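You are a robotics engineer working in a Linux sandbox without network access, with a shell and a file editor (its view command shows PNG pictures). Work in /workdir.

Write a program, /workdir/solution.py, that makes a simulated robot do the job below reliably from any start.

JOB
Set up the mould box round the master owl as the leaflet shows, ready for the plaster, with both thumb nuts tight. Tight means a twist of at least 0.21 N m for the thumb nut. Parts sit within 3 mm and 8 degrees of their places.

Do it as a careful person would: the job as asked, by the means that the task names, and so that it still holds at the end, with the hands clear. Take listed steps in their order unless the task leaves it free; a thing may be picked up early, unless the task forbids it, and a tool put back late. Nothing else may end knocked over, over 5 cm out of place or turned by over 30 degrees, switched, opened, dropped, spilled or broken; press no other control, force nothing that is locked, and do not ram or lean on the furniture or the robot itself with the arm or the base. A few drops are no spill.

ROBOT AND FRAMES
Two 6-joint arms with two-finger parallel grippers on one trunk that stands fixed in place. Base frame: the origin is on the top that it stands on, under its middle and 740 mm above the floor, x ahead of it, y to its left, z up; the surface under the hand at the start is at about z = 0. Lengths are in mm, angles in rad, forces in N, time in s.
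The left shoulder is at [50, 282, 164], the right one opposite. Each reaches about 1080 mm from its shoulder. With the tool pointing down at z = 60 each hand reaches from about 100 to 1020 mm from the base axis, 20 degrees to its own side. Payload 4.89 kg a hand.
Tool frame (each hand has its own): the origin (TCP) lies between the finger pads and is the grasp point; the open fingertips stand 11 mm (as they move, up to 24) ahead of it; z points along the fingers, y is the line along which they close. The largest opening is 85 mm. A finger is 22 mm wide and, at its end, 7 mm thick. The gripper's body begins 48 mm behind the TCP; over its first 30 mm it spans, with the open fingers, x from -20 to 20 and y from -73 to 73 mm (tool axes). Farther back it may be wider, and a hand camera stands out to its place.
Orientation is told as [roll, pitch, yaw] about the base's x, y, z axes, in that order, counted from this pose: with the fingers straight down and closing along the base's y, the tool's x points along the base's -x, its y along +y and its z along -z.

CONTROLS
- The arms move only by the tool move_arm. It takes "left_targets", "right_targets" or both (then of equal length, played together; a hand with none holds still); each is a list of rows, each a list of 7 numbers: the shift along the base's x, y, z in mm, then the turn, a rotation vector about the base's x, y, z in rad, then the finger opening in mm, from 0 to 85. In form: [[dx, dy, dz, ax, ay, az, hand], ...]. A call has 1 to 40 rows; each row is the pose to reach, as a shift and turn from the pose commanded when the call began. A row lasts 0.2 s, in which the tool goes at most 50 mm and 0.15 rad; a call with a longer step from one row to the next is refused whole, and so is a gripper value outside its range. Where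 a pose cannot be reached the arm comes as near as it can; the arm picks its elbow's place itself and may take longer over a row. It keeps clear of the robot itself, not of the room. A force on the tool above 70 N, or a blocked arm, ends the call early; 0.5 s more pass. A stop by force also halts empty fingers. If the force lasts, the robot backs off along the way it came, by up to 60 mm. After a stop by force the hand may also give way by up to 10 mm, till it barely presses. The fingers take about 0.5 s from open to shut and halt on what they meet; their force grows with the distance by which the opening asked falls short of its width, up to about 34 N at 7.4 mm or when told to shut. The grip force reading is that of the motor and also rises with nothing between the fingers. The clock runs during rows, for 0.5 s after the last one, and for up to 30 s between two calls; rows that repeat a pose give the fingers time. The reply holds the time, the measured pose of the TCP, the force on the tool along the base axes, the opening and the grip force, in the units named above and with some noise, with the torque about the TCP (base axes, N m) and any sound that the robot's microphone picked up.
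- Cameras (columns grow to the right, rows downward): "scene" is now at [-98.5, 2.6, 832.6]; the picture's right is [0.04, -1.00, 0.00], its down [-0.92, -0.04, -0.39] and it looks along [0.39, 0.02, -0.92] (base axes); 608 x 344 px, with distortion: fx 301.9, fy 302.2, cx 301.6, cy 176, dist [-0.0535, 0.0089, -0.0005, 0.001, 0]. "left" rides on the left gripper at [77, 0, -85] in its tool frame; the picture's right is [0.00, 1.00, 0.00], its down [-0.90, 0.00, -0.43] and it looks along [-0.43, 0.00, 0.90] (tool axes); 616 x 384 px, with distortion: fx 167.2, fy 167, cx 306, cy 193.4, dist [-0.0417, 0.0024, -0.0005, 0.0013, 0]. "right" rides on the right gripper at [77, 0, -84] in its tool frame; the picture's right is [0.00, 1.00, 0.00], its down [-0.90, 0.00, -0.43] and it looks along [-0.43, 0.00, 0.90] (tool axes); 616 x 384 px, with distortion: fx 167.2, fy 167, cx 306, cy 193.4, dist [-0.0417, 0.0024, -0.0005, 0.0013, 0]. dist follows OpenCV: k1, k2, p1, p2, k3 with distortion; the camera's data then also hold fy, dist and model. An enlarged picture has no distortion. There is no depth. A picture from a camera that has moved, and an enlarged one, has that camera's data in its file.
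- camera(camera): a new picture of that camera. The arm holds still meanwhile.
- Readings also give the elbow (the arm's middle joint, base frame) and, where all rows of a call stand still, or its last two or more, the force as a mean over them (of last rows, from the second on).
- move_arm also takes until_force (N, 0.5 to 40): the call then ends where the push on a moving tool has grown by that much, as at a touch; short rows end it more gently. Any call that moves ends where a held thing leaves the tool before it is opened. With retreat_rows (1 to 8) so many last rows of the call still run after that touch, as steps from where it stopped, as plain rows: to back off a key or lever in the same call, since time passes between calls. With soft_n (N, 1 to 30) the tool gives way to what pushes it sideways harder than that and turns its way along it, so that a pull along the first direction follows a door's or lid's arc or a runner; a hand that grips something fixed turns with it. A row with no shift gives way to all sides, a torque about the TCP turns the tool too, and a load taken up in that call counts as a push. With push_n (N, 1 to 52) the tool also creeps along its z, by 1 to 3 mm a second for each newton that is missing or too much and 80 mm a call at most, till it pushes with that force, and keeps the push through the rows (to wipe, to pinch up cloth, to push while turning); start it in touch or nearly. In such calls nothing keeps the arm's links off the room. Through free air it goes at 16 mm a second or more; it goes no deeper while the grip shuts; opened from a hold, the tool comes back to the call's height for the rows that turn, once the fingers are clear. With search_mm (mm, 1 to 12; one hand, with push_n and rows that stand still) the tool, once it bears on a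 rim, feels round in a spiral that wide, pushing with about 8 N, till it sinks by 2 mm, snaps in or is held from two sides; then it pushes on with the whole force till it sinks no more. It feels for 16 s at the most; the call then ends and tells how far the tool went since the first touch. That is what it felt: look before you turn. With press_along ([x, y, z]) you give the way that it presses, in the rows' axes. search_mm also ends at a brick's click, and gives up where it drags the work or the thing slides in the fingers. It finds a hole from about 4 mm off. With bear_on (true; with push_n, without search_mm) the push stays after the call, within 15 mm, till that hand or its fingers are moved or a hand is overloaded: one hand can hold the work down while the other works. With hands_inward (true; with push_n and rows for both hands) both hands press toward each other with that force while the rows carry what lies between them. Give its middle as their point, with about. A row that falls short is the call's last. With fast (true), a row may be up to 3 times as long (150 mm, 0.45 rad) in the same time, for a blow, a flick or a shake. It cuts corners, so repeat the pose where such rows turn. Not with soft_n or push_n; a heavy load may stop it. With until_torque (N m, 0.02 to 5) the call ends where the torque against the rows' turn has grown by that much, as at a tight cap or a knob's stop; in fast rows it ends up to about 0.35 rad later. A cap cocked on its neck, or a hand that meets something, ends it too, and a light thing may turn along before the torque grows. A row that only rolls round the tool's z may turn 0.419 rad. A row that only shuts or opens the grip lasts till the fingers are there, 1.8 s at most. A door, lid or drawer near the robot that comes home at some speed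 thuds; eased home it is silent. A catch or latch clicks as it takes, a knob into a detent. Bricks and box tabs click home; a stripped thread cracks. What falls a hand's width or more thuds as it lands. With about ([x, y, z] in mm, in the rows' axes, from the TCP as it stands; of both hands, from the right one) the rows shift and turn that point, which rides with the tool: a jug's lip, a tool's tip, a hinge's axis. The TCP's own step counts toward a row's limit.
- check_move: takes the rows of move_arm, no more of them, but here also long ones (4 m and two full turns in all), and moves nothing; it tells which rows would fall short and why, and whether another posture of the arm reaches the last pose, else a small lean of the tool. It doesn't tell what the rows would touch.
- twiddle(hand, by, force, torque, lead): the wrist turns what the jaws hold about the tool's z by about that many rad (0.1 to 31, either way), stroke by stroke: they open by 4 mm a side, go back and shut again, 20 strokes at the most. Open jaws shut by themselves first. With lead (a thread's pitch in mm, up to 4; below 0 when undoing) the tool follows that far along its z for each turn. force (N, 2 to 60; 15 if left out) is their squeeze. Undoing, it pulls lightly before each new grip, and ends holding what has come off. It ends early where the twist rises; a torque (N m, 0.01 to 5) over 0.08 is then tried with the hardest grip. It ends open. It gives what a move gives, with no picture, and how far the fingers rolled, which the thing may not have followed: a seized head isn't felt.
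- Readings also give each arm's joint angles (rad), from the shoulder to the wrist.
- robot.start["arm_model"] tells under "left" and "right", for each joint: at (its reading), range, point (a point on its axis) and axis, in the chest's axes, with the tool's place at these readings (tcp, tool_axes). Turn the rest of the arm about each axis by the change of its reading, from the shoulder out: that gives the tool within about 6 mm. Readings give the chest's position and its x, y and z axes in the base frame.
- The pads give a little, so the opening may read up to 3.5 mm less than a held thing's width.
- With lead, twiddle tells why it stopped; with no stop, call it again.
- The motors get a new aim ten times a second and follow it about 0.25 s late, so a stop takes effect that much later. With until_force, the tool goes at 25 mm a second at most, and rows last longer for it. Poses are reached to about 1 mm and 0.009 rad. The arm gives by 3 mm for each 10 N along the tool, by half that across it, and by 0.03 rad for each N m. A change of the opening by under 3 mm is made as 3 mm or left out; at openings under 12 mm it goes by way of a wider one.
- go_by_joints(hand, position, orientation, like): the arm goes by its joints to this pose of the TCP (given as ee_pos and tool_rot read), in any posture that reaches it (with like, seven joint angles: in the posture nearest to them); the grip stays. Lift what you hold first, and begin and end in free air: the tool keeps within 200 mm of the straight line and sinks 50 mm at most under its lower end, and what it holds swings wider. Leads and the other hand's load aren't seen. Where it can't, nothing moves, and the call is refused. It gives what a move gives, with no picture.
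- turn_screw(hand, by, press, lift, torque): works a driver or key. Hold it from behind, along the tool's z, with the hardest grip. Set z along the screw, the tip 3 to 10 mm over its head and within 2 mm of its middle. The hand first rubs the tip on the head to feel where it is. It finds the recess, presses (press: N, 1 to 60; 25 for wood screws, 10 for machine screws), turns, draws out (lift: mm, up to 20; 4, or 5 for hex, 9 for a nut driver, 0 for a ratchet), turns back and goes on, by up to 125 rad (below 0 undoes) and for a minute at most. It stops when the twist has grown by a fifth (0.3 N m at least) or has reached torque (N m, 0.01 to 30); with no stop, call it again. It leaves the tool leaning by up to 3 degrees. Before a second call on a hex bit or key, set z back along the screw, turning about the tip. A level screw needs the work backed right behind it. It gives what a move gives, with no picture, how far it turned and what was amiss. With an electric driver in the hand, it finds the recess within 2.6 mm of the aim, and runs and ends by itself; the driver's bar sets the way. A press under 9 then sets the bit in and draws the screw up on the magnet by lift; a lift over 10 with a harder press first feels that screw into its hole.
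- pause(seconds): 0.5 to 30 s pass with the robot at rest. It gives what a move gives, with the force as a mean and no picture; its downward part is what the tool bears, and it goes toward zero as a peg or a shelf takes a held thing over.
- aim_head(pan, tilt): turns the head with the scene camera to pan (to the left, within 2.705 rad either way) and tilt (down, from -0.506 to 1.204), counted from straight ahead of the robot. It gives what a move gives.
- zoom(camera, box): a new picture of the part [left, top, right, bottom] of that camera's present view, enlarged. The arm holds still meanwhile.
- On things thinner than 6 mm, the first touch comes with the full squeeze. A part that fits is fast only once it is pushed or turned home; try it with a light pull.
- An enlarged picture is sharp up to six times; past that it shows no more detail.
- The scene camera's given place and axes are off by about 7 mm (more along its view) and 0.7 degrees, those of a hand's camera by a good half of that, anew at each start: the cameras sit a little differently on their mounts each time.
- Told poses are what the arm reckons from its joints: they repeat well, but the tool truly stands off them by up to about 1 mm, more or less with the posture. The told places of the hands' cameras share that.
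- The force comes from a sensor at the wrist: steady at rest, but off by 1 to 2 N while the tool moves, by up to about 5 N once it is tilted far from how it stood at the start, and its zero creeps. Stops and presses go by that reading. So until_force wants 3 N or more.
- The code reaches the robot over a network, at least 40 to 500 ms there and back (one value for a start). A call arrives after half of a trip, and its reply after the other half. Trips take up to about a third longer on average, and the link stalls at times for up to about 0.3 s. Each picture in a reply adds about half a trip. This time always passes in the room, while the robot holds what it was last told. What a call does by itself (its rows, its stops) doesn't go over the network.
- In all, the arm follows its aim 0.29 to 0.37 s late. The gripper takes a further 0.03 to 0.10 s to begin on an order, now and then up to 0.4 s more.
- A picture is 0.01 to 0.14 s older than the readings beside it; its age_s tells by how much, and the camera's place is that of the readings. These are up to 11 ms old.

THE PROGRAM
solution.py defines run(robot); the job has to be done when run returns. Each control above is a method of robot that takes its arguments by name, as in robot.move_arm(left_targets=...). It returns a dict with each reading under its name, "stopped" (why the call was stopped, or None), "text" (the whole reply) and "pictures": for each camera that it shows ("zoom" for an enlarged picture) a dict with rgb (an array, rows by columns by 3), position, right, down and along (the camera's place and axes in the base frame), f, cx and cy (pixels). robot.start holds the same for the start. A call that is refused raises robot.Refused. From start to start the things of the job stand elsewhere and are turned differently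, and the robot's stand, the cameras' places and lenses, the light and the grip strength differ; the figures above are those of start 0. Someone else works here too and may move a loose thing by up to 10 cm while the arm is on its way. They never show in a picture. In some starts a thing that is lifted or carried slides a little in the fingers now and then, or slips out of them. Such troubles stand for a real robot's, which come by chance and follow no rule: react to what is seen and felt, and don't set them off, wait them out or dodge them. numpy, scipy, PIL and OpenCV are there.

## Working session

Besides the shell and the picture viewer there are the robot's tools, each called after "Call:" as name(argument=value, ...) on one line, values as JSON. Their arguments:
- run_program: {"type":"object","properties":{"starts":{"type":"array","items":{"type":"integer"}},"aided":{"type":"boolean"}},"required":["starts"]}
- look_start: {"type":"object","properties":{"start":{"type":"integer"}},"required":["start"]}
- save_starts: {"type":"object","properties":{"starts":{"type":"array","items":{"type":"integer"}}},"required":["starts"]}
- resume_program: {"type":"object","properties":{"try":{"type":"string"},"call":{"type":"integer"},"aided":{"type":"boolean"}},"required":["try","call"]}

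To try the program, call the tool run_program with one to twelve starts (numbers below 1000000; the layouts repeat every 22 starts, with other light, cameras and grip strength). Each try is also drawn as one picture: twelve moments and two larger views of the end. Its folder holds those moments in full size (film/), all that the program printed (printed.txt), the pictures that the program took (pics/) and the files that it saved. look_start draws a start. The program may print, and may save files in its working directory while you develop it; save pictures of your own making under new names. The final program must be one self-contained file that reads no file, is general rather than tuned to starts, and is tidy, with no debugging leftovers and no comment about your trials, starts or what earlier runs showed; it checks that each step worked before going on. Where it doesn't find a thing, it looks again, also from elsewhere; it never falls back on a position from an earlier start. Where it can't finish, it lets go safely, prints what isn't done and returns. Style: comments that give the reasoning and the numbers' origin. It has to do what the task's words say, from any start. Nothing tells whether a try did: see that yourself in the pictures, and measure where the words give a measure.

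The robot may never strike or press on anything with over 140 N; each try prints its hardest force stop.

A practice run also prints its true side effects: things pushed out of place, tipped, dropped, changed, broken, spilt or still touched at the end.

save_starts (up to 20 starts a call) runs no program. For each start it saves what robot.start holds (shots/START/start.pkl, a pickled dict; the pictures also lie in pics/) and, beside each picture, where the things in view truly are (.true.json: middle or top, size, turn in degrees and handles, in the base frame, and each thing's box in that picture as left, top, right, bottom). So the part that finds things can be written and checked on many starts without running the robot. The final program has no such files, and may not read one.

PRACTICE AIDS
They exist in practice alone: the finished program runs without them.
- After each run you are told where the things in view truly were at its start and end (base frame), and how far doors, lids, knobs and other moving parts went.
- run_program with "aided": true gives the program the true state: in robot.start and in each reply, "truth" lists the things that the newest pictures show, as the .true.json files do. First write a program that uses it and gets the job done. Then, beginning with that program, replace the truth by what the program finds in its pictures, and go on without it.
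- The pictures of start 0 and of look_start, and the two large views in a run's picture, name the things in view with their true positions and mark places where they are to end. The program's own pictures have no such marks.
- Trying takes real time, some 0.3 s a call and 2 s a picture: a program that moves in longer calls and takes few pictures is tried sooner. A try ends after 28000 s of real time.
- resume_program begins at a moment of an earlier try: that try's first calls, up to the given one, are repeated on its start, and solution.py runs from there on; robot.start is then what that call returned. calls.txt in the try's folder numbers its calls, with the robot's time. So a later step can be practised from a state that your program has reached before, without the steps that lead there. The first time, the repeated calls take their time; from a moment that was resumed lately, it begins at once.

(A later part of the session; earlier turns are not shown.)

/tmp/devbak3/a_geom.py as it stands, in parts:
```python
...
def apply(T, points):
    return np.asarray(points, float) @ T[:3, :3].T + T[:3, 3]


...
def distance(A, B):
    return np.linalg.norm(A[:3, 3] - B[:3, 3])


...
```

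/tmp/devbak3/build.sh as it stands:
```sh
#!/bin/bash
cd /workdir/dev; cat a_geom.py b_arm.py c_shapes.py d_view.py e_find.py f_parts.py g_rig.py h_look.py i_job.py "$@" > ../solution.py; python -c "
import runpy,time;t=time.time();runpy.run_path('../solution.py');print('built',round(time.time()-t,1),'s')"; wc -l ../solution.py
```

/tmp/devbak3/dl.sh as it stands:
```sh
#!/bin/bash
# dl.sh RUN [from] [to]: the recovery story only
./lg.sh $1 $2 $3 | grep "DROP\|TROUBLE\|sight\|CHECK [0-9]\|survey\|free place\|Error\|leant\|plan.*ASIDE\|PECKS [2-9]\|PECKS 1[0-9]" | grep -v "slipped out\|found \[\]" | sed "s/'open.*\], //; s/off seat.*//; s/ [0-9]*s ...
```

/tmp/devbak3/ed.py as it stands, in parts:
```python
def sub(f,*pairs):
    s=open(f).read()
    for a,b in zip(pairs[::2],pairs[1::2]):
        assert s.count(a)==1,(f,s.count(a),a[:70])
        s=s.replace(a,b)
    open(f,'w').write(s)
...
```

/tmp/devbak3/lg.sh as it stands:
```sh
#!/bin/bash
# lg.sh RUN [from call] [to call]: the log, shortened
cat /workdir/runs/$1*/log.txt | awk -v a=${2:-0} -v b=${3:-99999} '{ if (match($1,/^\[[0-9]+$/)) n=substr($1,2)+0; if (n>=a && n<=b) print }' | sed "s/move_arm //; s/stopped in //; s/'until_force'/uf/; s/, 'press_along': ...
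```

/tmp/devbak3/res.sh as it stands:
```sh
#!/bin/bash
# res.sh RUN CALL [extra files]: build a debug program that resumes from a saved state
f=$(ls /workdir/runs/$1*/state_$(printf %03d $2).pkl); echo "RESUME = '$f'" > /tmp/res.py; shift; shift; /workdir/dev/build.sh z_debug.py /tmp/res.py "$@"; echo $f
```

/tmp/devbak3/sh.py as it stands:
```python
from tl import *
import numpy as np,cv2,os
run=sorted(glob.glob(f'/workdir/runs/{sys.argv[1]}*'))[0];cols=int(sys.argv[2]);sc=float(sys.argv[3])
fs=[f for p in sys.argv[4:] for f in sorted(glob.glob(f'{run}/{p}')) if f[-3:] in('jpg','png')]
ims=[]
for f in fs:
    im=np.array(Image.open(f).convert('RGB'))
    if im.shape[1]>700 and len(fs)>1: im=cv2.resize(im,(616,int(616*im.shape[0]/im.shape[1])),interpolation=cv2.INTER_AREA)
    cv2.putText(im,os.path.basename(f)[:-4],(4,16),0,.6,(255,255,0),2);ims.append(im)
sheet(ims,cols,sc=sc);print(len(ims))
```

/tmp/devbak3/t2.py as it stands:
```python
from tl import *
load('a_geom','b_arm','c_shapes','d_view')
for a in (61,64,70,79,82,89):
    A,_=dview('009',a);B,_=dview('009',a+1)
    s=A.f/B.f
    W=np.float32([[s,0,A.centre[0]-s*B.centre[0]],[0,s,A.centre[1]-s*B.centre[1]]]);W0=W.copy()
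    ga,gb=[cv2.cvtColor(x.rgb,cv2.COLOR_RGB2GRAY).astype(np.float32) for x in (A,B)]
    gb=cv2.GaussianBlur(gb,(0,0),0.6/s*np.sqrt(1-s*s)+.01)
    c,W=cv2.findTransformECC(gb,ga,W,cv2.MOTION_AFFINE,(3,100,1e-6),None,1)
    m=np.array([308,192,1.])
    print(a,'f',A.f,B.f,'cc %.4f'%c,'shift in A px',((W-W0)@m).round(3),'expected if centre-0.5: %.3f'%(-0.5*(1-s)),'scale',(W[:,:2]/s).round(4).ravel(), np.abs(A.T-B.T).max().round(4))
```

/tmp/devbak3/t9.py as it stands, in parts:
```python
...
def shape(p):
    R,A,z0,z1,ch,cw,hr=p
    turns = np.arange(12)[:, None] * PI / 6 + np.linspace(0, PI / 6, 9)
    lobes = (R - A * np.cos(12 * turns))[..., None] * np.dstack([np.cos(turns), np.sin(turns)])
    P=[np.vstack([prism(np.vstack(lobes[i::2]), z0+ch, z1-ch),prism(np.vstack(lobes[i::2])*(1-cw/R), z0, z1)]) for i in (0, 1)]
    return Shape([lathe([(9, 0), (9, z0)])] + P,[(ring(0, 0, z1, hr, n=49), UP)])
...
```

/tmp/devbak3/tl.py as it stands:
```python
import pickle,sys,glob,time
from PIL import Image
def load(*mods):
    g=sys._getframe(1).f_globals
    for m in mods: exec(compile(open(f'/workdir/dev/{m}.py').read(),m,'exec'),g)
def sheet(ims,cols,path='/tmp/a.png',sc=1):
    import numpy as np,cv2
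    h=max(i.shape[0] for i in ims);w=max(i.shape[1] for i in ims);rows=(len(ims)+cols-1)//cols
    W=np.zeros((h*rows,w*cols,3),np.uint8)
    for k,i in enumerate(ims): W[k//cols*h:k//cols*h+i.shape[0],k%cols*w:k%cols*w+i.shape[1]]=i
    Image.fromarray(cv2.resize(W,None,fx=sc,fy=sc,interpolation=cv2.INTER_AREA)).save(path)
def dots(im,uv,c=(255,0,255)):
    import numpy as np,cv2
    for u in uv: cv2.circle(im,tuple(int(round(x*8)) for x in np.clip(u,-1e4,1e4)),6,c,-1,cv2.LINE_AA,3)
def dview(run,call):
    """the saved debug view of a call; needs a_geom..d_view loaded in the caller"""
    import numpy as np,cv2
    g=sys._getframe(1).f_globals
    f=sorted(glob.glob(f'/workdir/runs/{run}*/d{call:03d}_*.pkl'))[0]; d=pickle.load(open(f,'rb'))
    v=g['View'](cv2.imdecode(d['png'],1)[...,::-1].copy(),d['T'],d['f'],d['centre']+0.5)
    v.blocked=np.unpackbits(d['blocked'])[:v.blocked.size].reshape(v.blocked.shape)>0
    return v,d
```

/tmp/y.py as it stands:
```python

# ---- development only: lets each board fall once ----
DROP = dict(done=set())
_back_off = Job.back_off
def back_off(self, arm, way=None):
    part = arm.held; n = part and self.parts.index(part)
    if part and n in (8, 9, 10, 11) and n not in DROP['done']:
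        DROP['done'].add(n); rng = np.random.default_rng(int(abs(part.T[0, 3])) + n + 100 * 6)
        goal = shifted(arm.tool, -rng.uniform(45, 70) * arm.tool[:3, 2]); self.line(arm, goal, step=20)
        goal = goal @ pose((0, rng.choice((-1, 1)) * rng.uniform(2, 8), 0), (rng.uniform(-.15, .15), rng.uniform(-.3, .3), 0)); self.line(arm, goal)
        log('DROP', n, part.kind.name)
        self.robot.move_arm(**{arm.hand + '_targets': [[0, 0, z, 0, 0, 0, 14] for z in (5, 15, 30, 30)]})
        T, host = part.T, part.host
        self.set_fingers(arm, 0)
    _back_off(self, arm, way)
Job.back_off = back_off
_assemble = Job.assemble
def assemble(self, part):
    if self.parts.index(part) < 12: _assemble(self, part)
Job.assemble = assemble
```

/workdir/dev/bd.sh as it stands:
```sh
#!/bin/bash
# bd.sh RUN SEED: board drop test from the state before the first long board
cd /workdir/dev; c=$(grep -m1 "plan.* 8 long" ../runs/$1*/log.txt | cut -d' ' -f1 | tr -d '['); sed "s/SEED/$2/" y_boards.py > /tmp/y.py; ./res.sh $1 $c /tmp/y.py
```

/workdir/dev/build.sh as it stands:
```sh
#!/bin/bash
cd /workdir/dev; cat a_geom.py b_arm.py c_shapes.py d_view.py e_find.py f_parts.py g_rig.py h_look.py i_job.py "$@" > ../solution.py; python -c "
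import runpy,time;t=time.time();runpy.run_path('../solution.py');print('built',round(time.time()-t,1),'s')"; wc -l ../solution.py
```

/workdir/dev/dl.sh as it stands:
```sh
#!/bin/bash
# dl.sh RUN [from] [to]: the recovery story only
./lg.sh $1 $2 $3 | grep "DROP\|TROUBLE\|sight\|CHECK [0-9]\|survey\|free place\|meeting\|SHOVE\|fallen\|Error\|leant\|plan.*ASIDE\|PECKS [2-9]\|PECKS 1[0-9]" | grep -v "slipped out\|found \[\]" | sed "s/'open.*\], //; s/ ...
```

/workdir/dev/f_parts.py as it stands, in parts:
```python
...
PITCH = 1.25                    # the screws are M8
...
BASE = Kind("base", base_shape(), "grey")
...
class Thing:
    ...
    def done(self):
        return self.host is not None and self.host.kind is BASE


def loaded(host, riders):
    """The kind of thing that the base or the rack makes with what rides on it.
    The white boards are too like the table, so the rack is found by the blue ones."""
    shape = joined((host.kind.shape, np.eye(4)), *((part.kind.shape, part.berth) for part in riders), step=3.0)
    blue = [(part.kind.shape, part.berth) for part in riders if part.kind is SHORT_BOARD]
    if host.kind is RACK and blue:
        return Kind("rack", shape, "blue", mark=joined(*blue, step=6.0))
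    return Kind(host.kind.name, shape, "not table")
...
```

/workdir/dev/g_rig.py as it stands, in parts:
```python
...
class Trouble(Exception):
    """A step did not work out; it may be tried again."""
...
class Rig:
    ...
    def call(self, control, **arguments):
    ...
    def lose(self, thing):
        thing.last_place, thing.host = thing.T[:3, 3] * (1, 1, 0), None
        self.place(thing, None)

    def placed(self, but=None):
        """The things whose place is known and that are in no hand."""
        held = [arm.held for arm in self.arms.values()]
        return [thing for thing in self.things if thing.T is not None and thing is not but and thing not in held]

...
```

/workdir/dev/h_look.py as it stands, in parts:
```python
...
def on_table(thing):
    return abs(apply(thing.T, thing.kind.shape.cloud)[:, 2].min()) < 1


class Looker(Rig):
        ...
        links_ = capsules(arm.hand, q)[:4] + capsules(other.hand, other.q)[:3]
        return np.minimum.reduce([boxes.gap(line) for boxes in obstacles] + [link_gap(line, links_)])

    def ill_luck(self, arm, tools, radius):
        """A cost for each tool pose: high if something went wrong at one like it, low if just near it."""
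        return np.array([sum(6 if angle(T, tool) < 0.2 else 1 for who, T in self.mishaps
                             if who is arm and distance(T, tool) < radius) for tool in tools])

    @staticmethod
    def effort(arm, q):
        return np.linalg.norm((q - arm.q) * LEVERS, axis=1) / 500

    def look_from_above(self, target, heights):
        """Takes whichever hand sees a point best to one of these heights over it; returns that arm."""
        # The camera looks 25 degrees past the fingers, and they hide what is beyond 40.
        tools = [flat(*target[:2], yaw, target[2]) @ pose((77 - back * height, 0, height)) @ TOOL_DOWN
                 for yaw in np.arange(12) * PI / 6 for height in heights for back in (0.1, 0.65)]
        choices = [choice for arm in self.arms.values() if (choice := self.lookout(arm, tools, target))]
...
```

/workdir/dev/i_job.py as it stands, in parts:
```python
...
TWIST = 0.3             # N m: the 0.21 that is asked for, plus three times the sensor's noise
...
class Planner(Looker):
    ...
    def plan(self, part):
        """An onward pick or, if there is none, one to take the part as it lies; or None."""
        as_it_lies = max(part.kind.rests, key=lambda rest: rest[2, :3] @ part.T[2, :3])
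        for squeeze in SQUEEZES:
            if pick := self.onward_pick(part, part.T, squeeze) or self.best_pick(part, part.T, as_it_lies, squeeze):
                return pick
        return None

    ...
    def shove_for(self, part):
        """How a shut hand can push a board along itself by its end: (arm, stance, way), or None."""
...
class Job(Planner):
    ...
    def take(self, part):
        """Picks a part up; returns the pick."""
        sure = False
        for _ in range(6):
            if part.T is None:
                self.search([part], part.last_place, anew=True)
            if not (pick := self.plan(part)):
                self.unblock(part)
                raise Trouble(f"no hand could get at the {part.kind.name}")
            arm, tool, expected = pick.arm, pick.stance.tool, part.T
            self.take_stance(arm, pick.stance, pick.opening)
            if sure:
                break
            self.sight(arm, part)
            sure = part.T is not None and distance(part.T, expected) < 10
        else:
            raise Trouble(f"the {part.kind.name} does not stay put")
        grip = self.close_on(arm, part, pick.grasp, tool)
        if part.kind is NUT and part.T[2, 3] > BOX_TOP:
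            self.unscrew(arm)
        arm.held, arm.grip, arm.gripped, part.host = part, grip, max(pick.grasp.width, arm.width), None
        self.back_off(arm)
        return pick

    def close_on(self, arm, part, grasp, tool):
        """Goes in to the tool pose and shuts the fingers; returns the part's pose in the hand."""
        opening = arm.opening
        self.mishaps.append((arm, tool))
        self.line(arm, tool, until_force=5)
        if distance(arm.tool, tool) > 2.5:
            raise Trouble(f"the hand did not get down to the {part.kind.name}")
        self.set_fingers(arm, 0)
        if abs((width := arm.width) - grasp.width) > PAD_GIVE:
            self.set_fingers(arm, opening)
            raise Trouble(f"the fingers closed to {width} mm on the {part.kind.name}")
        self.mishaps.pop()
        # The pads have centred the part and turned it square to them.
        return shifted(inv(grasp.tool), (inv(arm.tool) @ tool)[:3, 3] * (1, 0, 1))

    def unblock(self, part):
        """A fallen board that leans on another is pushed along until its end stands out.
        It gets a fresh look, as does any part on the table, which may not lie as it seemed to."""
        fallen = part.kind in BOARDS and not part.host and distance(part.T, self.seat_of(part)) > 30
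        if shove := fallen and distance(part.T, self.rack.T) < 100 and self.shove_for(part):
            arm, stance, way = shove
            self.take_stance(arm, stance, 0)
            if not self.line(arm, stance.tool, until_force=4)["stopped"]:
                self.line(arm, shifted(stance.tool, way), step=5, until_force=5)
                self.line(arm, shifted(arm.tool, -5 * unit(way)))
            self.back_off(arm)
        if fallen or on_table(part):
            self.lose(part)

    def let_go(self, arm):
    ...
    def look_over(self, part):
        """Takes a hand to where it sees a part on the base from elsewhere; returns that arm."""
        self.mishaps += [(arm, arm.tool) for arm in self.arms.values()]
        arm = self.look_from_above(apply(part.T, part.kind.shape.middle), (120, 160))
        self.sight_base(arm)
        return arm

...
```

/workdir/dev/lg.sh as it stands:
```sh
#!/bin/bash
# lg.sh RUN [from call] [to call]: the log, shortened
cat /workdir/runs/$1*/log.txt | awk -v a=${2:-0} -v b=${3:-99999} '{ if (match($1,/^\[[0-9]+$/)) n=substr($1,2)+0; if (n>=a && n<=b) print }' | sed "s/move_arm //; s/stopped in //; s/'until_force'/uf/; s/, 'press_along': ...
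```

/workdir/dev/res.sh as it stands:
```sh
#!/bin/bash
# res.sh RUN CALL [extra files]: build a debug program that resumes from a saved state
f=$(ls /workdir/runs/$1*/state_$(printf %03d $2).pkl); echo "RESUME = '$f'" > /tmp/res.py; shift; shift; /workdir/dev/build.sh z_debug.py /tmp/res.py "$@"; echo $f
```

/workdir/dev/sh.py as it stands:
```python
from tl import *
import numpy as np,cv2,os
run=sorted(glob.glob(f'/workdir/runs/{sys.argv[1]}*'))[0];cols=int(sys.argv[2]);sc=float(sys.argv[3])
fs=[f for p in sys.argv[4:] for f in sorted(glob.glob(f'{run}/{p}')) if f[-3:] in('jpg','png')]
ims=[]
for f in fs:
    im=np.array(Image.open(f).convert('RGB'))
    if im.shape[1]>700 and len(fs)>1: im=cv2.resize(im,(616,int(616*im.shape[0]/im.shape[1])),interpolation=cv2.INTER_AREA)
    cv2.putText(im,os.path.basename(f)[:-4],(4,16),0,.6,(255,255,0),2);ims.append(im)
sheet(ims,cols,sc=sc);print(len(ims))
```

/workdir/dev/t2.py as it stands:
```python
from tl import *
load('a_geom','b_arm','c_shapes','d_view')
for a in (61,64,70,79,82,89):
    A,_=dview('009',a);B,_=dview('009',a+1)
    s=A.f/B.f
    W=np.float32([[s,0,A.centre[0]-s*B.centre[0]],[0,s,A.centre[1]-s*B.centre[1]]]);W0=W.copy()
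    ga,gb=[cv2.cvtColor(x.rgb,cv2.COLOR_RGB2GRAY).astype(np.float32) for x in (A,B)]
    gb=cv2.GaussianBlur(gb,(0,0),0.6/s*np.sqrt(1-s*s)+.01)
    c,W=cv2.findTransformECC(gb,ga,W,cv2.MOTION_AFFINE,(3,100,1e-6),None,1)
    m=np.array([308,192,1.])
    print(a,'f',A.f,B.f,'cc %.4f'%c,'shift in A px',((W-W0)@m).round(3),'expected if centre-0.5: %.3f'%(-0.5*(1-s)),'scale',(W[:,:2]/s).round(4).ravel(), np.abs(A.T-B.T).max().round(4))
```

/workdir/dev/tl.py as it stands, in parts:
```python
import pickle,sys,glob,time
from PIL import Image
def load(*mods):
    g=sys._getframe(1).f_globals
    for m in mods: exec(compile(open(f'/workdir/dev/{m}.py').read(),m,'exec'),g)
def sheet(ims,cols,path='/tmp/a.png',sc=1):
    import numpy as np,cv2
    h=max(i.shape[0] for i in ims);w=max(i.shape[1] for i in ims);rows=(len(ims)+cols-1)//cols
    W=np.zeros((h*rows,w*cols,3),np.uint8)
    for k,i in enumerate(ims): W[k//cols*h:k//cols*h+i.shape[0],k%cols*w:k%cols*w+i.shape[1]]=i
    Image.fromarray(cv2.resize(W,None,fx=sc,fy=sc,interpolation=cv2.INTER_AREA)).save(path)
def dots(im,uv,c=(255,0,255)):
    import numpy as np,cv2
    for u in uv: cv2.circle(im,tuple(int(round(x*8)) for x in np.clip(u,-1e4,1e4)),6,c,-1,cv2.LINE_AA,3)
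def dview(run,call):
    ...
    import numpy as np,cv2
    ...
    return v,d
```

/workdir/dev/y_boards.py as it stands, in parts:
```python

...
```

View /workdir/runs/037_start30/d328_survey.jpg

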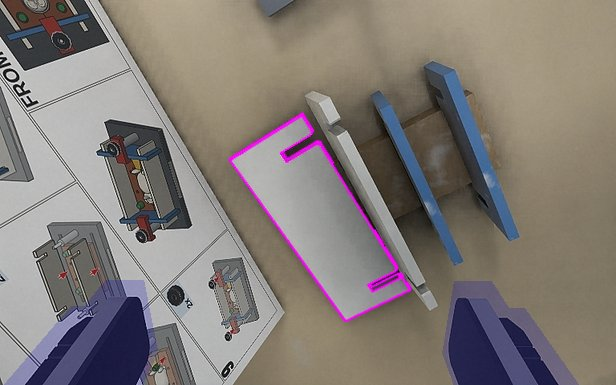

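```bash
cd /workdir/dev; cat /tmp/t2.py; cat xlib.py | head -70
```

```text
from off import *
load(*ALL)
J=job_from('026_start28',332,globals())
def show(b,name):
    t0=time.time(); p=J.plan(b); s='%-22s %.1fs '%(name,time.time()-t0)
    if p:
        g=p.grasp; s+='%s %s w%.1f cost %.0f tool %s z %s'%(p.arm.hand,'seat' if p.to_seat else 'over',g.width,g.cost,g.tool[:3,3],g.tool[:3,2])
        if not p.to_seat:
            a=p.arm; a.held,a.grip,a.gripped,o=b,inv(g.tool),g.width,a.opening; a.opening=0; t0=time.time()
            try: m=J.meeting(a); s+=' meet %.1f %.1fs'%(m[0].merit,time.time()-t0)
            except Trouble as e: s+=' NO MEETING'
            a.held=None; a.opening=o
    else:
        v=J.shove_for(b); s+='shove '+str(v and (v[0].hand,v[2]))
    print(s,flush=True)
def drop(b,T):
    things=J.obstacles(b)[1]; pts=np.c_[b.kind.shape.points,np.zeros(len(b.kind.shape.points))]
    T=shifted(T,-apply(T,b.kind.shape.cloud)[:,2].min()*UP)
    while things.gap(carried(T[None],pts))[0]<-0.1: T=shifted(T,0.3*UP)
    return T
b=J.parts[8]; slot=b.T; b.host=None
for roll in (.3,.6,.8,1.0,1.3,PI/2,PI/2+.2,PI/2+.3,PI/2+.45):
    b.T=drop(b,slot@pose((0,8,0),(-roll,0,0))); show(b,'long out %.2f z%.0f'%(roll,apply(b.T,b.kind.shape.cloud)[:,2].min()))
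b.T=drop(b,slot@pose((0,30,0),(-PI/2,0,0))); show(b,'long flat')
for dx in (0,45):
  for roll in (.6,.9,1.1):
    y=-46+4.5+70*np.sin(roll)+4*np.cos(roll)
    b.T=drop(b,slot@pose((dx,y,0),(roll,0,0))); show(b,'long in %d %.2f z%.0f'%(dx,roll,apply(b.T,b.kind.shape.cloud)[:,2].min()))
J=job_from('026_start28',374,globals()); b=J.parts[10]; slot=b.T; b.host=None
for dx in (0,45,-45):
  for roll in (.6,.9,1.1):
    y=-46+4.5+62*np.sin(roll)+4*np.cos(roll)
    b.T=drop(b,slot@pose((dx,y,0),(roll,0,0))); show(b,'short in %d %.2f z%.0f'%(dx,roll,apply(b.T,b.kind.shape.cloud)[:,2].min()))
b.T=drop(b,slot@pose((0,0,0),(-PI/2,0,0))); show(b,'short flat on rack')
import numpy as np, time, pickle
from scipy.spatial.transform import Rotation as Rot
from PIL import Image
R0=np.diag([-1.,1,-1])
def rot_of(rpy): return Rot.from_euler('xyz',rpy).as_matrix()@R0
class X:
    def __init__(s,robot):
        s.r=robot; s.last=robot.start; s.g={'left':85,'right':85}; s.n=0
    def pose(s,h): return np.array(s.last[h+'_ee_pos']),rot_of(s.last[h+'_tool_rot'])
    def rows(s,h,p,rpy,g=None,step=45):
        p0,Ra=s.pose(h); d=np.array(p,float)-p0
        rv=Rot.from_matrix(rot_of(rpy)@Ra.T).as_rotvec()
        n=int(max(1,np.ceil(np.linalg.norm(d)/step),np.ceil(np.linalg.norm(rv)/.14)))
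        g=s.g[h] if g is None else g
        return [[*map(float,d*i/n),*map(float,rv*i/n),g] for i in range(1,n+1)]
    def go(s,h,p,rpy,g=None,step=45,**k):
        rows=s.rows(h,p,rpy,g,step); s.g[h]=rows[-1][6]
        t=time.time()
        s.last=s.r.move_arm(**{h+'_targets':rows},**k)
        print('go',h,p,np.round(rpy,2),'->',s.last[h+'_ee_pos'],s.last[h+'_tool_rot'],s.last[h+'_joint angles'],'F',s.last[h+'_force'],s.last[h+'_grip_width'],s.last['stopped'],list(s.last.get('pictures',{})),'t',s.last['time'],round(time.time()-t,2))
        return s.last
    def save(s,name,p):
        Image.fromarray(p['rgb']).save(name+'.png')
        q={k:v for k,v in p.items() if k!='rgb'}; q['state']={k:v for k,v in s.last.items() if k not in('pictures','truth','text')}
        pickle.dump(q,open(name+'.pkl','wb'))
    def zoom(s,name,cam,box):
        t=time.time()
        p=s.r.zoom(camera=cam,box=[int(b) for b in box])['pictures']['zoom']; s.save(name,p); print('zoom',name,p['f'],round(time.time()-t,2)); return p
    def cam(s,name,cam):
        t=time.time()
        p=s.r.camera(camera=cam)['pictures'][cam]; s.save(name,p); print('cam',name,round(time.time()-t,2)); return p
def proj(pic,P,dist=True):
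    d=np.atleast_2d(np.array(P,float))-pic['position']
    z=d@pic['along']; a=d@pic['right']/z; b=d@pic['down']/z
    if 'dist' in pic and dist:
        k1,k2,p1,p2,k3=pic['dist']; r=a*a+b*b; s=1+k1*r+k2*r*r+k3*r**3
        a,b=a*s+2*p1*a*b+p2*(r+2*a*a),b*s+p1*(r+2*b*b)+2*p2*a*b
    return np.c_[a*pic['f']+pic['cx'],b*pic.get('fy',pic['f'])+pic['cy']]
def handcam(x,h):
    s=x.r.start; p=s['pictures'][h]; Rs=rot_of(s[h+'_tool_rot']); ps=np.array(s[h+'_ee_pos'])
    pp,R=x.pose(h); T=R@Rs.T
    q=dict(p); q['position']=pp+T@(np.array(p['position'])-ps)
    for k in('right','down','along'): q[k]=T@np.array(p[k])
    return q
def zoom_at(x,name,h,c,rad):
    cam=handcam(x,h)
    P=np.array(c,float)+np.array([[i,j,k] for i in(-1,1) for j in(-1,1) for k in(-1,1)])*rad
    uv=proj(cam,P); lo=np.maximum(uv.min(0),0); hi=np.minimum(uv.max(0),[616,384])
    return x.zoom(name,h,[lo[0],lo[1],hi[0],hi[1]])
def view(x,name,h,c,rad,yaw,z,back=0,pitch=0):
    # put the camera 'back' mm behind the point c (along the yaw direction)
    R=rot_of([0,pitch,yaw]); d=np.array([np.cos(yaw),np.sin(yaw),0])
    campos=np.array([c[0],c[1],z])-back*d
    p=campos-R@np.array([77,0,-85])
    x.go(h,np.round(p,1),[0,pitch,yaw])
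    return zoom_at(x,name,h,c,np.array(rad))
```

```bash
cd /workdir/dev; cat ed.py; cat > /tmp/p.py <<'E'
from ed import *
sub('i_job.py','''            if not (pick := self.plan(part)):
                self.unblock(part)''','''            if not (pick := self.plan(part) or self.plan_for_twin(part)):
                self.unblock(part)''')
sub('i_job.py','''    def close_on(self, arm, part, grasp, tool):''','''    def plan_for_twin(self, part):
        """Parts of a kind can stand in for each other, and taking one may clear the way to the next."""
        for twin in self.placed(part):
            if twin.kind is part.kind and not twin.done and self.plan(twin):
                part.change_places(twin)
                return self.plan(part)
        return None

    def close_on(self, arm, part, grasp, tool):''')
sub('f_parts.py','''        return self.host is not None and self.host.kind is BASE
''','''        return self.host is not None and self.host.kind is BASE

    @property
    def middle(self):
        return apply(self.T, self.kind.shape.middle)

    def change_places(self, other):
        for name in ("T", "last_place", "host", "berth"):
            vars(self)[name], vars(other)[name] = vars(other)[name], vars(self)[name]
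''')
sub('i_job.py','''fallen and distance(part.T, self.rack.T) < 100 and self.shove_for(part):''','''fallen and np.linalg.norm(part.middle - self.rack.middle) < 120 and self.shove_for(part):''')
sub('i_job.py','''        if fallen or on_table(part):
            self.lose(part)''','''        if fallen or on_table(part):
            self.shun_present_views()
            self.lose(part)''')
sub('i_job.py','''        self.mishaps += [(arm, arm.tool) for arm in self.arms.values()]
        arm = self.look_from_above(apply(part.T, part.kind.shape.middle), (120, 160))''','''        self.shun_present_views()
        arm = self.look_from_above(part.middle, (120, 160))''')
sub('h_look.py','''    @staticmethod
    def effort(arm, q):''','''    def shun_present_views(self):
        self.mishaps += [(arm, arm.tool) for arm in self.arms.values()]

    @staticmethod
    def effort(arm, q):''')
E
PYTHONPATH=.:$PYTHONPATH python /tmp/p.py; ./bd.sh 026_start30 6
```

```text
def sub(f,*pairs):
    s=open(f).read()
    for a,b in zip(pairs[::2],pairs[1::2]):
        assert s.count(a)==1,(f,s.count(a),a[:70])
        s=s.replace(a,b)
    open(f,'w').write(s)
def between(f,a,b,new):
    s=open(f).read(); i=s.index(a); j=s.index(b,i) if b else len(s)
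    open(f,'w').write(s[:i]+new+s[j:])
built 1.1 s
2272 ../solution.py
/workdir/runs/026_start30/state_314.pkl
```

Call:
resume_program(try="026_start30", call=314, aided=true)

```text
start 30: the program ran to its end; ended at 1030 s after 234 calls; force stops 0; side effects: none; picture: runs/038_start30/film.png
truly, at the start (base frame, mm): mould base middle [306.0, -55.0, 57.0], turned -90.0 degrees; long mould board middle [389.0, 222.0, 41.0], turned -91.0 degrees; short mould board middle [297.0, 224.0, 37.0], turned -91.0 degrees; long mould board middle [435.0, 221.0, 41.0], turned -91.0 degrees; short mould board middle [343.0, 223.0, 37.0], turned -91.0 degrees; clay bed half middle [275.0, -285.0, 8.0], turned -99.0 degrees; clay bed half middle [75.0, -187.0, 8.0], turned 160.0 degrees; master owl middle [347.0, -422.0, 19.0], turned -176.0 degrees; pouring plug middle [170.0, -374.0, 13.0], turned 99.0 degrees; register stud middle [212.0, -390.0, 12.0], turned 4.0 degrees; register stud middle [430.0, -134.0, 12.0], turned -157.0 degrees; register stud middle [416.0, -3.0, 12.0], turned -93.0 degrees; register stud middle [614.0, -251.0, 12.0], turned -12.0 degrees; clamp claw middle [142.0, -3.0, 9.0], turned -135.0 degrees; clamp claw middle [177.0, -302.0, 9.0], turned 171.0 degrees; thumb nut middle [98.0, 64.0, 9.0], turned 102.0 degrees
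truly, at the end (base frame, mm): mould base middle [306.0, -55.0, 57.0], turned -90.0 degrees; long mould board middle [257.0, -55.0, 49.0], turned -90.0 degrees; short mould board middle [307.0, 18.0, 53.0], turned 180.0 degrees; long mould board middle [357.0, -55.0, 49.0], turned -90.0 degrees; short mould board middle [307.0, -129.0, 53.0], turned 0.0 degrees; clay bed half middle [284.0, -55.0, 30.0], turned -90.0 degrees; clay bed half middle [329.0, -55.0, 30.0], turned -90.0 degrees; master owl middle [307.0, -44.0, 41.0], turned -91.0 degrees; pouring plug middle [306.0, -106.0, 35.0], turned -90.0 degrees; register stud middle [274.0, -105.0, 40.0], turned -59.0 degrees; register stud middle [340.0, -105.0, 40.0], turned -60.0 degrees; register stud middle [273.0, -1.0, 40.0], turned 112.0 degrees; register stud middle [340.0, -1.0, 40.0], turned -8.0 degrees; clamp claw middle [142.0, -3.0, 9.0], turned -135.0 degrees; clamp claw middle [177.0, -302.0, 9.0], turned 171.0 degrees; thumb nut middle [98.0, 64.0, 9.0], turned 102.0 degrees
Not in place: claw, claw, thumb nut, thumb nut.
[548] END 1030 s xxxxxxxxxxxx....
```

```bash
cd /workdir/dev; ./dl.sh 038; ./bd.sh 026_start33 7
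```

```text
[323] DROP 8 long board
[328] fallen (([412.44, 210.89, 38.7 ]), array([0 , 0.74, -0.68])) q 0.53
[328] survey found [(long board, 438, 210)] 
[328] plan 8 long board [438 210 15] (left, lean, 0.84, ASIDE
[331] sight long board [ 0 0.75 -0.67] q 0.95
[331] SHOVE (left, ([409.63, 99.02, 58.13]), array([ 1.28, 54.99, 0 ]))
[337] TROUBLE no hand could get at the long board
[343] fallen (([414.48, 261.54, 37.49]), array([ 0 , 0.74, -0.67])) q 0.78
[343] survey found [(long board, 440, 261)] 
[343] plan 8 long board [440 261 14] (left, lean, 0.54, ASIDE
[346] sight long board [0 0.74 -0.68] q 0.98
[346] plan 8 long board [439 261 13] (left, lean, 0.54, ASIDE
[351] meeting (np.float64(21.9), ([445.69, 74.09, 202.93]), array([ 0.5 , 0 , -0.87]))
[356] TROUBLE the long board cannot be made out in the hand
[356] meeting (np.float64(22.9), ([426.16, 52.59, 283.32]), array([ 0.26, 0 , -0.97]))
[365] meeting (np.float64(22.7), ([342.35, 82.46, 203.32]), array([ 0.26, 0 , -0.97]))
[374] meeting (np.float64(22.5), ([320.34, 63.24, 282.27]), array([ 0., 0., -1]))
[400] CHECK 8 long board True e 0.89
[403] sight long board [0 -0.2 -0.98] q 0.88
[409] DROP 9 long board
[414] fallen (([383.99, 247.1 , 40.05]), array([-0.01, 0.23, -0.97])) q 0.85
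[414] survey found [(long board, 392, 247)] 
[417] sight long board [-0.01 0.21 -0.98] q 0.79
[435] CHECK 9 long board True e 0.96
[444] DROP 10 short board
[449] fallen (([319.93, 238.47, 33.89]), array([0 , 0.82, -0.58])) q 0.78
[449] survey found [(short board, 345, 238)] 
[449] SHOVE (right, ([319.04, 147.48, 53.44]), array([ 0.54, 55 , 0 ]))
[455] TROUBLE no hand could get at the short board
[461] fallen (([323.8 , 284.82, 28.39]), array([ 0.13, 0.79, -0.6 ])) q 0.66
[461] survey found [(short board, 348, 282)] 
[461] plan 10 short board [348 282 10] (left, lean, 0.47, ASIDE
[466] sight short board [ 0.15 0.81 -0.57] q 0.91
[466] plan 10 short board [348 282 12] (left, lean, 0.63, ASIDE
[471] meeting (np.float64(14.0), ([343.38, 28.52, 212.8 ]), array([ 0.26, 0 , -0.97]))
[496] CHECK 10 short board True e 0.98
[499] sight short board [ 0 -0.2 -0.98] q 1.00
[505] DROP 11 short board
[510] fallen (([224.01, 255.65, 3.18]), array([-0., 1., -0])) q 0.96
[510] survey found [(short board, 253, 246)] 
[510] plan 11 short board [253 246 3] (right, lean, 0.0, ASIDE
[513] sight short board [0 1 -0] q 0.99
[513] plan 11 short board [253 245 4] (right, lean, 0.0, ASIDE
[518] meeting (np.float64(13.7), ([384.86, 46.32, 211.2 ]), array([ 0.26, 0 , -0.97]))
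[543] CHECK 11 short board True e 1.00
built 0.8 s
2272 ../solution.py
/workdir/runs/026_start33/state_271.pkl
```

Call:
resume_program(try="026_start33", call=271, aided=true)

```text
start 33: the program ran to its end; ended at 987 s after 244 calls; force stops 0; side effects: none; picture: runs/039_start33/film.png
truly, at the start (base frame, mm): mould base middle [208.0, 81.0, 57.0], turned 175.0 degrees; long mould board middle [409.0, 298.0, 41.0], turned -91.0 degrees; short mould board middle [317.0, 300.0, 37.0], turned -91.0 degrees; long mould board middle [455.0, 297.0, 41.0], turned -91.0 degrees; short mould board middle [363.0, 299.0, 37.0], turned -91.0 degrees; clay bed half middle [93.0, -268.0, 8.0], turned 85.0 degrees; clay bed half middle [308.0, -126.0, 8.0], turned -87.0 degrees; master owl middle [540.0, -173.0, 19.0], turned -180.0 degrees; pouring plug middle [227.0, -347.0, 13.0], turned -161.0 degrees; register stud middle [395.0, -12.0, 12.0], turned -135.0 degrees; register stud middle [487.0, -25.0, 12.0], turned 114.0 degrees; register stud middle [313.0, -295.0, 12.0], turned 45.0 degrees; register stud middle [305.0, -372.0, 12.0], turned -86.0 degrees; clamp claw middle [237.0, -252.0, 9.0], turned 32.0 degrees; clamp claw middle [67.0, -90.0, 9.0], turned -166.0 degrees; thumb nut middle [464.0, 149.0, 9.0], turned -111.0 degrees
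truly, at the end (base frame, mm): mould base middle [208.0, 81.0, 57.0], turned 175.0 degrees; long mould board middle [212.0, 131.0, 49.0], turned 175.0 degrees; short mould board middle [282.0, 75.0, 53.0], turned 86.0 degrees; long mould board middle [204.0, 31.0, 49.0], turned 175.0 degrees; short mould board middle [134.0, 87.0, 53.0], turned 85.0 degrees; clay bed half middle [210.0, 104.0, 30.0], turned 175.0 degrees; clay bed half middle [206.0, 59.0, 30.0], turned 175.0 degrees; master owl middle [219.0, 80.0, 41.0], turned 175.0 degrees; pouring plug middle [158.0, 85.0, 35.0], turned 175.0 degrees; register stud middle [161.0, 118.0, 40.0], turned -145.0 degrees; register stud middle [265.0, 110.0, 40.0], turned -172.0 degrees; clamp claw middle [237.0, -252.0, 9.0], turned 32.0 degrees; clamp claw middle [67.0, -90.0, 9.0], turned -166.0 degrees; thumb nut middle [464.0, 149.0, 9.0], turned -111.0 degrees; thumb nut middle [240.0, 303.0, 9.0], turned -2.0 degrees; board rack middle [385.0, 299.0, 9.0], turned -92.0 degrees
Not in place: claw, claw, thumb nut, thumb nut.
[515] END 986 s xxxxxxxxxxxx....
```

```bash
cd /workdir/dev; ./dl.sh 039; W=150 ./lg.sh 038 346 385 | grep -v "uf:"; python sh.py 038 2 1 'd35*_held*' 'd36*_held*' 'd37*_held*'
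```

```text
[280] DROP 8 long board
[285] fallen (([444.68, 285.69, 53.46]), array([-0.01, 0 , -1 ])) q 0.86
[285] survey found [(long board, 445, 286)] 
[288] sight long board [-0.01 0 -1 ] q 0.83
[332] TROUBLE the long board does not go in
[332] PECKS 16
[333] free place [271.39 -50.36 0 ]
[361] CHECK 8 long board True e 1.00
[370] DROP 9 long board
[375] fallen (([399.86, 288.43, 53.18]), array([-0.02, 0 , -1 ])) q 0.89
[375] survey found [(long board, 400, 289)] 
[378] sight long board [-0.01 0.01 -1 ] q 0.81
[394] PECKS 2
[398] CHECK 9 long board True e 0.98
[407] DROP 10 short board
[412] fallen (([363.1 , 351.33, 22.74]), array([ 0.15, 0.99, -0.07])) q 0.67
[412] survey found [(short board, 394, 357)] 
[412] plan 10 short board [394 357 20] (left, lean, 0.16, ASIDE
[415] sight short board [0.19 0.98 0 ] q 0.85
[415] plan 10 short board [395 356 19] (left, lean, 0.2, ASIDE
[424] fallen (([365.42, 364.54, 16.61]), array([ 0.16, 0.99, -0.04])) q 0.91
[424] survey found [(short board, 396, 372)] 
[424] plan 10 short board [396 372 15] (left, lean, 0.17, ASIDE
[427] sight short board [ 0.16 0.99 -0.04] q 0.93
[427] plan 10 short board [395 371 16] (left, lean, 0.17, ASIDE
[432] meeting (np.float64(11.7), ([335.48, 14.14, 208.49]), array([ 0.26, 0 , -0.97]))
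[459] CHECK 10 short board True e 1.00
[468] DROP 11 short board
[477] fallen (([312.77, 244.36, 17.95]), array([ 0.2 , 0.98, -0.04])) q 0.93
[477] survey found [(short board, 282, 240)] 
[477] plan 11 short board [282 240 17] (right, lean, 0.21, ASIDE
[480] sight short board [ 0.19 0.98 -0.03] q 0.95
[480] plan 11 short board [282 240 17] (right, lean, 0.19, ASIDE
[485] meeting (np.float64(13.2), ([377.33, -46.96, 208.83]), array([ 0.26, 0 , -0.97]))
[512] CHECK 11 short board True e 0.88
[346 582s] sight long board (0.31 1.83 0.63 | 5 -3 -7)[-0. 0.74 -0.68] q 0.98
[346 582s] plan 0.9s 8 long board [439. 261. 13.] ('left', 'lean', 0.54, 'open', 85, 'park', [-0.45, 1.6], 'ASIDE', 'down', array([-0. , 0.74, -0.68])
[350 591s] grip 69.4 30.7 [0.2, 0.8, 1.2]
[351 593s] meeting 4.4s (np.float64(21.9), array([445.69, 74.09, 202.93]), array([ 0.5 , -0. , -0.87]))
[356 606s] TROUBLE the long board cannot be made out in the hand
[356 606s] held (0.00 0.00 0.00 | 0 0 0) e 0.41 w 69.4 off seat (56.56 -141.78 190.07 | -790 168 505)
[356 606s] meeting 4.8s (np.float64(22.9), array([426.16, 52.59, 283.32]), array([ 0.26, -0. , -0.97]))
[365 627s] TROUBLE the long board cannot be made out in the hand
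[365 627s] held (0.00 0.00 0.00 | 0 0 0) e 0.53 w 69.4 off seat (54.42 -141.87 254.64 | -726 -103 751)
[365 627s] meeting 4.6s (np.float64(22.7), array([342.35, 82.46, 203.32]), array([ 0.26, -0. , -0.97]))
[374 648s] TROUBLE the long board cannot be made out in the hand
[374 648s] held (0.00 0.00 0.00 | 0 0 0) e 0.48 w 69.4 off seat (54.54 -22.81 174.66 | -717 91 255)
[374 648s] meeting 4.8s (np.float64(22.5), array([320.34, 63.24, 282.27]), array([ 0., 0., -1.]))
[381 668s] held (1.36 1.71 -0.36 | -2 21 -20) e 0.76 w 69.4 off seat (54.50 -23.54 240.65 | -664 -186 537)
[383 674s] grip 8.2 30.8 [1.0, 0.0, -1.0]
[383 674s] let go at (54.69 -23.62 240.50 | -662 -186 539)
3
```

View /tmp/a.png

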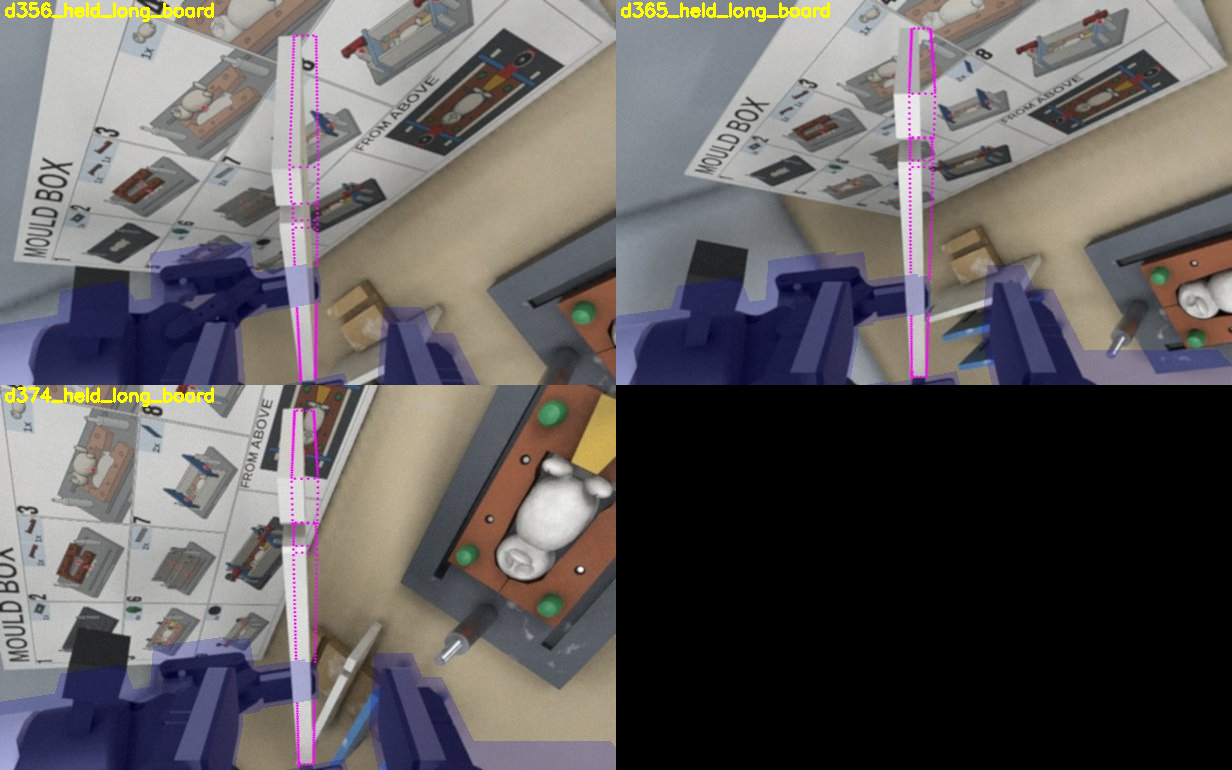

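```bash
cd /workdir/dev; W=150 ./lg.sh 039 285 361 | awk 'NR<22 || NR>33'; python sh.py 039 2 1 'd288*' 'd29*_held*' 'd30*_held*' 'd34*'
```

```text
[285 497s] fallen 9.8s (array([444.68, 285.69, 53.46]), array([-0.01, -0. , -1. ])) q 0.86
[285 497s] survey 9.9s found [('long board', 445, 286)] missing []
[285 497s] plan 0.6s 8 long board [445. 286. 18.] ('left', 'lean', 0.01, 'open', 24, 'park', [1.2, 0.5], 'seat', 'down', array([-0.01, -0. , -1. ]))
[288 511s] sight long board (0.10 0.41 -0.89 | -4 -0 -0)[-0.01 0. -1. ] q 0.83
[288 511s] plan 0.6s 8 long board [444. 286. 18.] ('left', 'lean', 0.01, 'open', 24, 'park', [1.2, 0.5], 'seat', 'down', array([-0.01, 0. , -1. ]))
[291 522s] {uf: 5} z 91.00 F [-1.0, -0.1, 0.2] M [0.0, -0.12, -0.01] w 23.9 | 
[292 524s] grip 8.0 41.5 [-0.7, 0.2, 0.2]
[296 532s] base (-0.54 -0.12 0.15 | 2 0 1) z 0.20 e 0.89
[297 532s] held (1.79 0.95 1.01 | -4 -11 -0) e 0.90 w 8.0 off seat (-1.67 1.31 48.66 | 7 -7 -0)
[299 535s] base (0.19 0.10 -0.02 | -0 -0 -0) z 0.17 e 0.87
[300 535s] held (0.01 0.31 0.64 | 1 -8 2) e 0.96 w 8.0 off seat (0.82 -0.11 30.63 | -4 -7 0)
[301 538s] lined up (0.73 0.77 26.95 | 5 -6 -2)
[302 541s] {uf: 5} z 97.40 F [-0.6, -0.7, 0.3] M [0.07, -0.03, 0.0] w 8.0 | row 10: TOUCH
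[304 545s] {uf: 5} z 97.40 F [2.2, -0.1, 0.0] M [0.01, -0.16, 0.01] w 8.0 | row 4: TOUCH
[306 548s] {uf: 5} z 94.20 F [-0.3, -1.0, -0.7] M [0.04, -0.15, -0.04] w 8.0 | row 5: TOUCH
[308 552s] {uf: 5} z 97.30 F [3.0, 0.3, -2.6] M [-0.09, -0.4, -0.02] w 8.0 | row 3: TOUCH
[310 555s] {uf: 5} z 96.50 F [-1.0, -0.3, 1.3] M [0.0, 0.01, 0.01] w 8.0 | row 5: TOUCH
[312 558s] {uf: 5} z 98.00 F [-0.9, 0.0, -1.0] M [-0.02, -0.1, 0.0] w 8.0 | row 3: TOUCH
[314 562s] {uf: 5} z 96.90 F [0.1, -0.3, -0.8] M [0.03, 0.03, -0.01] w 8.0 | row 4: TOUCH
[316 565s] {uf: 5} z 95.30 F [-0.8, 0.2, 0.9] M [-0.02, -0.13, -0.06] w 8.0 | row 5: TOUCH
[318 568s] {uf: 5} z 96.30 F [0.1, -0.7, -0.4] M [-0.03, 0.07, -0.07] w 8.0 | row 3: TOUCH
[337 605s] {uf: 3} z 92.00 F [-0.5, -0.4, -0.3] M [0.03, -0.06, -0.01] w 8.0 | 
[338 607s] {uf: 3} z 85.50 F [0.2, -0.2, -0.2] M [0.0, 0.01, -0.02] w 8.0 | row 5: TOUCH
[338 607s] let go at (75.19 -76.40 -8.93 | 9 -4 81)
[340 611s] plan 0.4s 8 long board [271. -50. 0.] ('left', 'lean', 0.0, 'open', 24, 'park', [1.2, 0.5], 'seat', 'down', array([-0., -0., -1.]))
[343 614s] sight long board (0.50 -0.48 0.11 | -3 -0 2)[-0. 0. -1.] q 0.93
[343 614s] plan 0.4s 8 long board [272. -51. 0.] ('left', 'lean', 0.0, 'open', 24, 'park', [1.2, 0.5], 'seat', 'down', array([-0., 0., -1.]))
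[346 621s] {uf: 5} z 73.20 F [-0.1, -0.2, 0.7] M [0.01, 0.01, -0.01] w 23.9 | 
[347 622s] grip 8.0 42.0 [-0.8, -0.1, 0.7]
[351 627s] base (-0.10 -0.10 -0.01 | 0 -0 -0) z 0.16 e 0.90
[352 627s] held (-0.18 1.03 -0.10 | -2 1 1) e 0.95 w 8.0 off seat (0.49 1.34 49.83 | 5 -2 -1)
[354 630s] base (0.19 0.11 -0.09 | 0 0 0) z 0.07 e 0.88
[355 630s] held (0.05 0.20 -0.22 | 0 1 -1) e 0.96 w 8.0 off seat (0.61 0.07 31.32 | -4 -2 -0)
[356 634s] lined up (-0.88 0.00 26.82 | -4 6 -0)
[357 637s] {uf: 5} z 87.20 F [-0.7, 0.6, 0.8] M [-0.08, -0.18, 0.0] w 8.0 | row 13: TOUCH
[357 637s] PECKS 1
[357 637s] let go at (0.53 -0.28 0.12 | 3 1 -0)
[360 641s] base (-0.13 -0.07 -0.06 | -1 -0 -0) z 0.02 e 0.88
[361 641s] CHECK 8 long board True (0.32 -0.50 0.53 | -3 4 -0) e 1.00
[361 641s] plan 0.4s 9 long board [408. 299. 6.] ('left', 'lean', 0.0, 'open', 24, 'park', [1.2, 0.5], 'seat', 'down', array([ 0., 0., -1.]))
4
```

View /tmp/a.png

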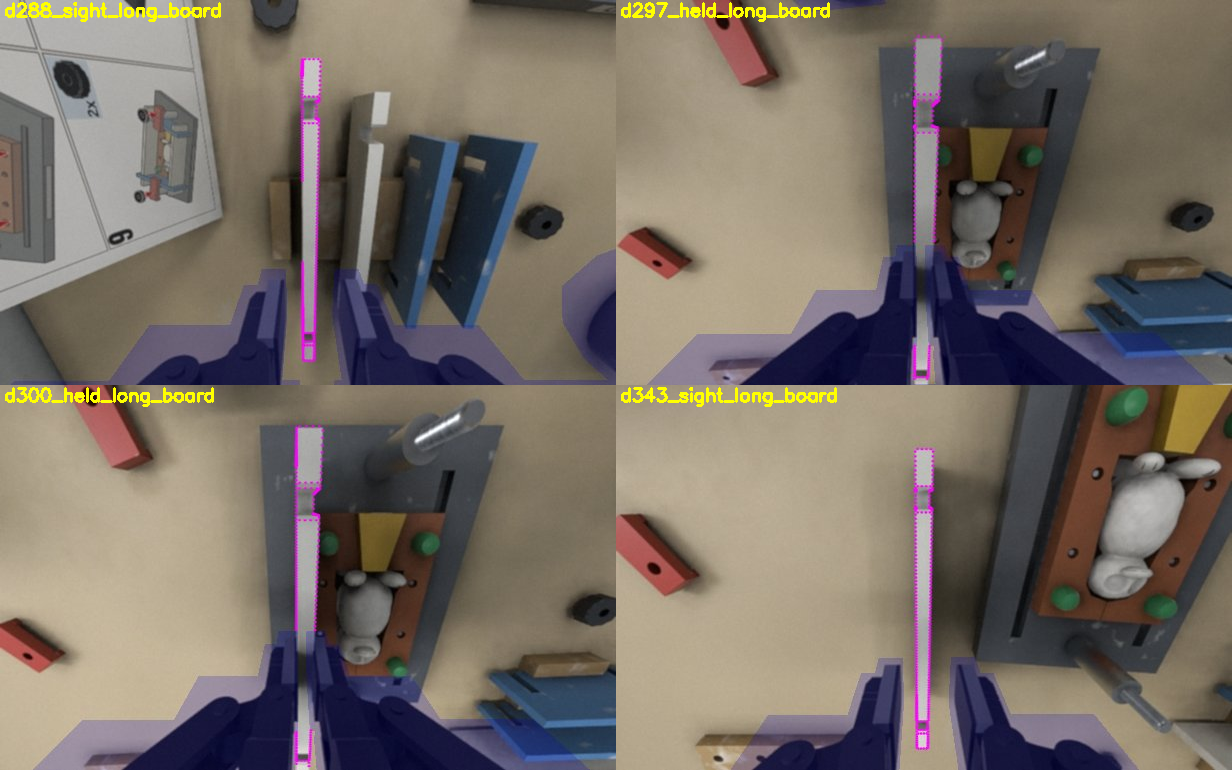

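```bash
cd /workdir/dev; grep "plan.* 1[45] thumb" ../runs/026_start28/log.txt | cut -c1-80; ls ../runs/026_start28/ | grep state | tail -4
cat > y_nut.py <<'E'

# ---- development only: breaks off each nut's tightening once ----
NUTS = dict(done=set())
_tighten = Job.tighten
def tighten(self, arm):
    part = arm.held; n = self.parts.index(part)
    if n in NUTS['done']: return _tighten(self, arm)
    NUTS['done'].add(n); arm.held = None
    for _ in range(1 if n == 14 else 3):
        self.call("twiddle", hand=arm.hand, by=31, lead=PITCH, torque=TWIST)
    part.T, arm.opening = arm.tool @ arm.grip, arm.width
    raise Trouble("test: not tight")
Job.tighten = tighten
E
c=$(grep -m1 "plan.* 14 thumb" ../runs/026_start28/log.txt | cut -d' ' -f1 | tr -d '['); ./res.sh 026_start28 $c y_nut.py
```

```text
state_810.pkl
state_867.pkl
state_924.pkl
state_991.pkl
built 0.6 s
2252 ../solution.py
./res.sh: line 3: printf: y_nut.py: invalid number
ls: cannot access '/workdir/runs/026_start28*/state_000.pkl': No such file or directory
```

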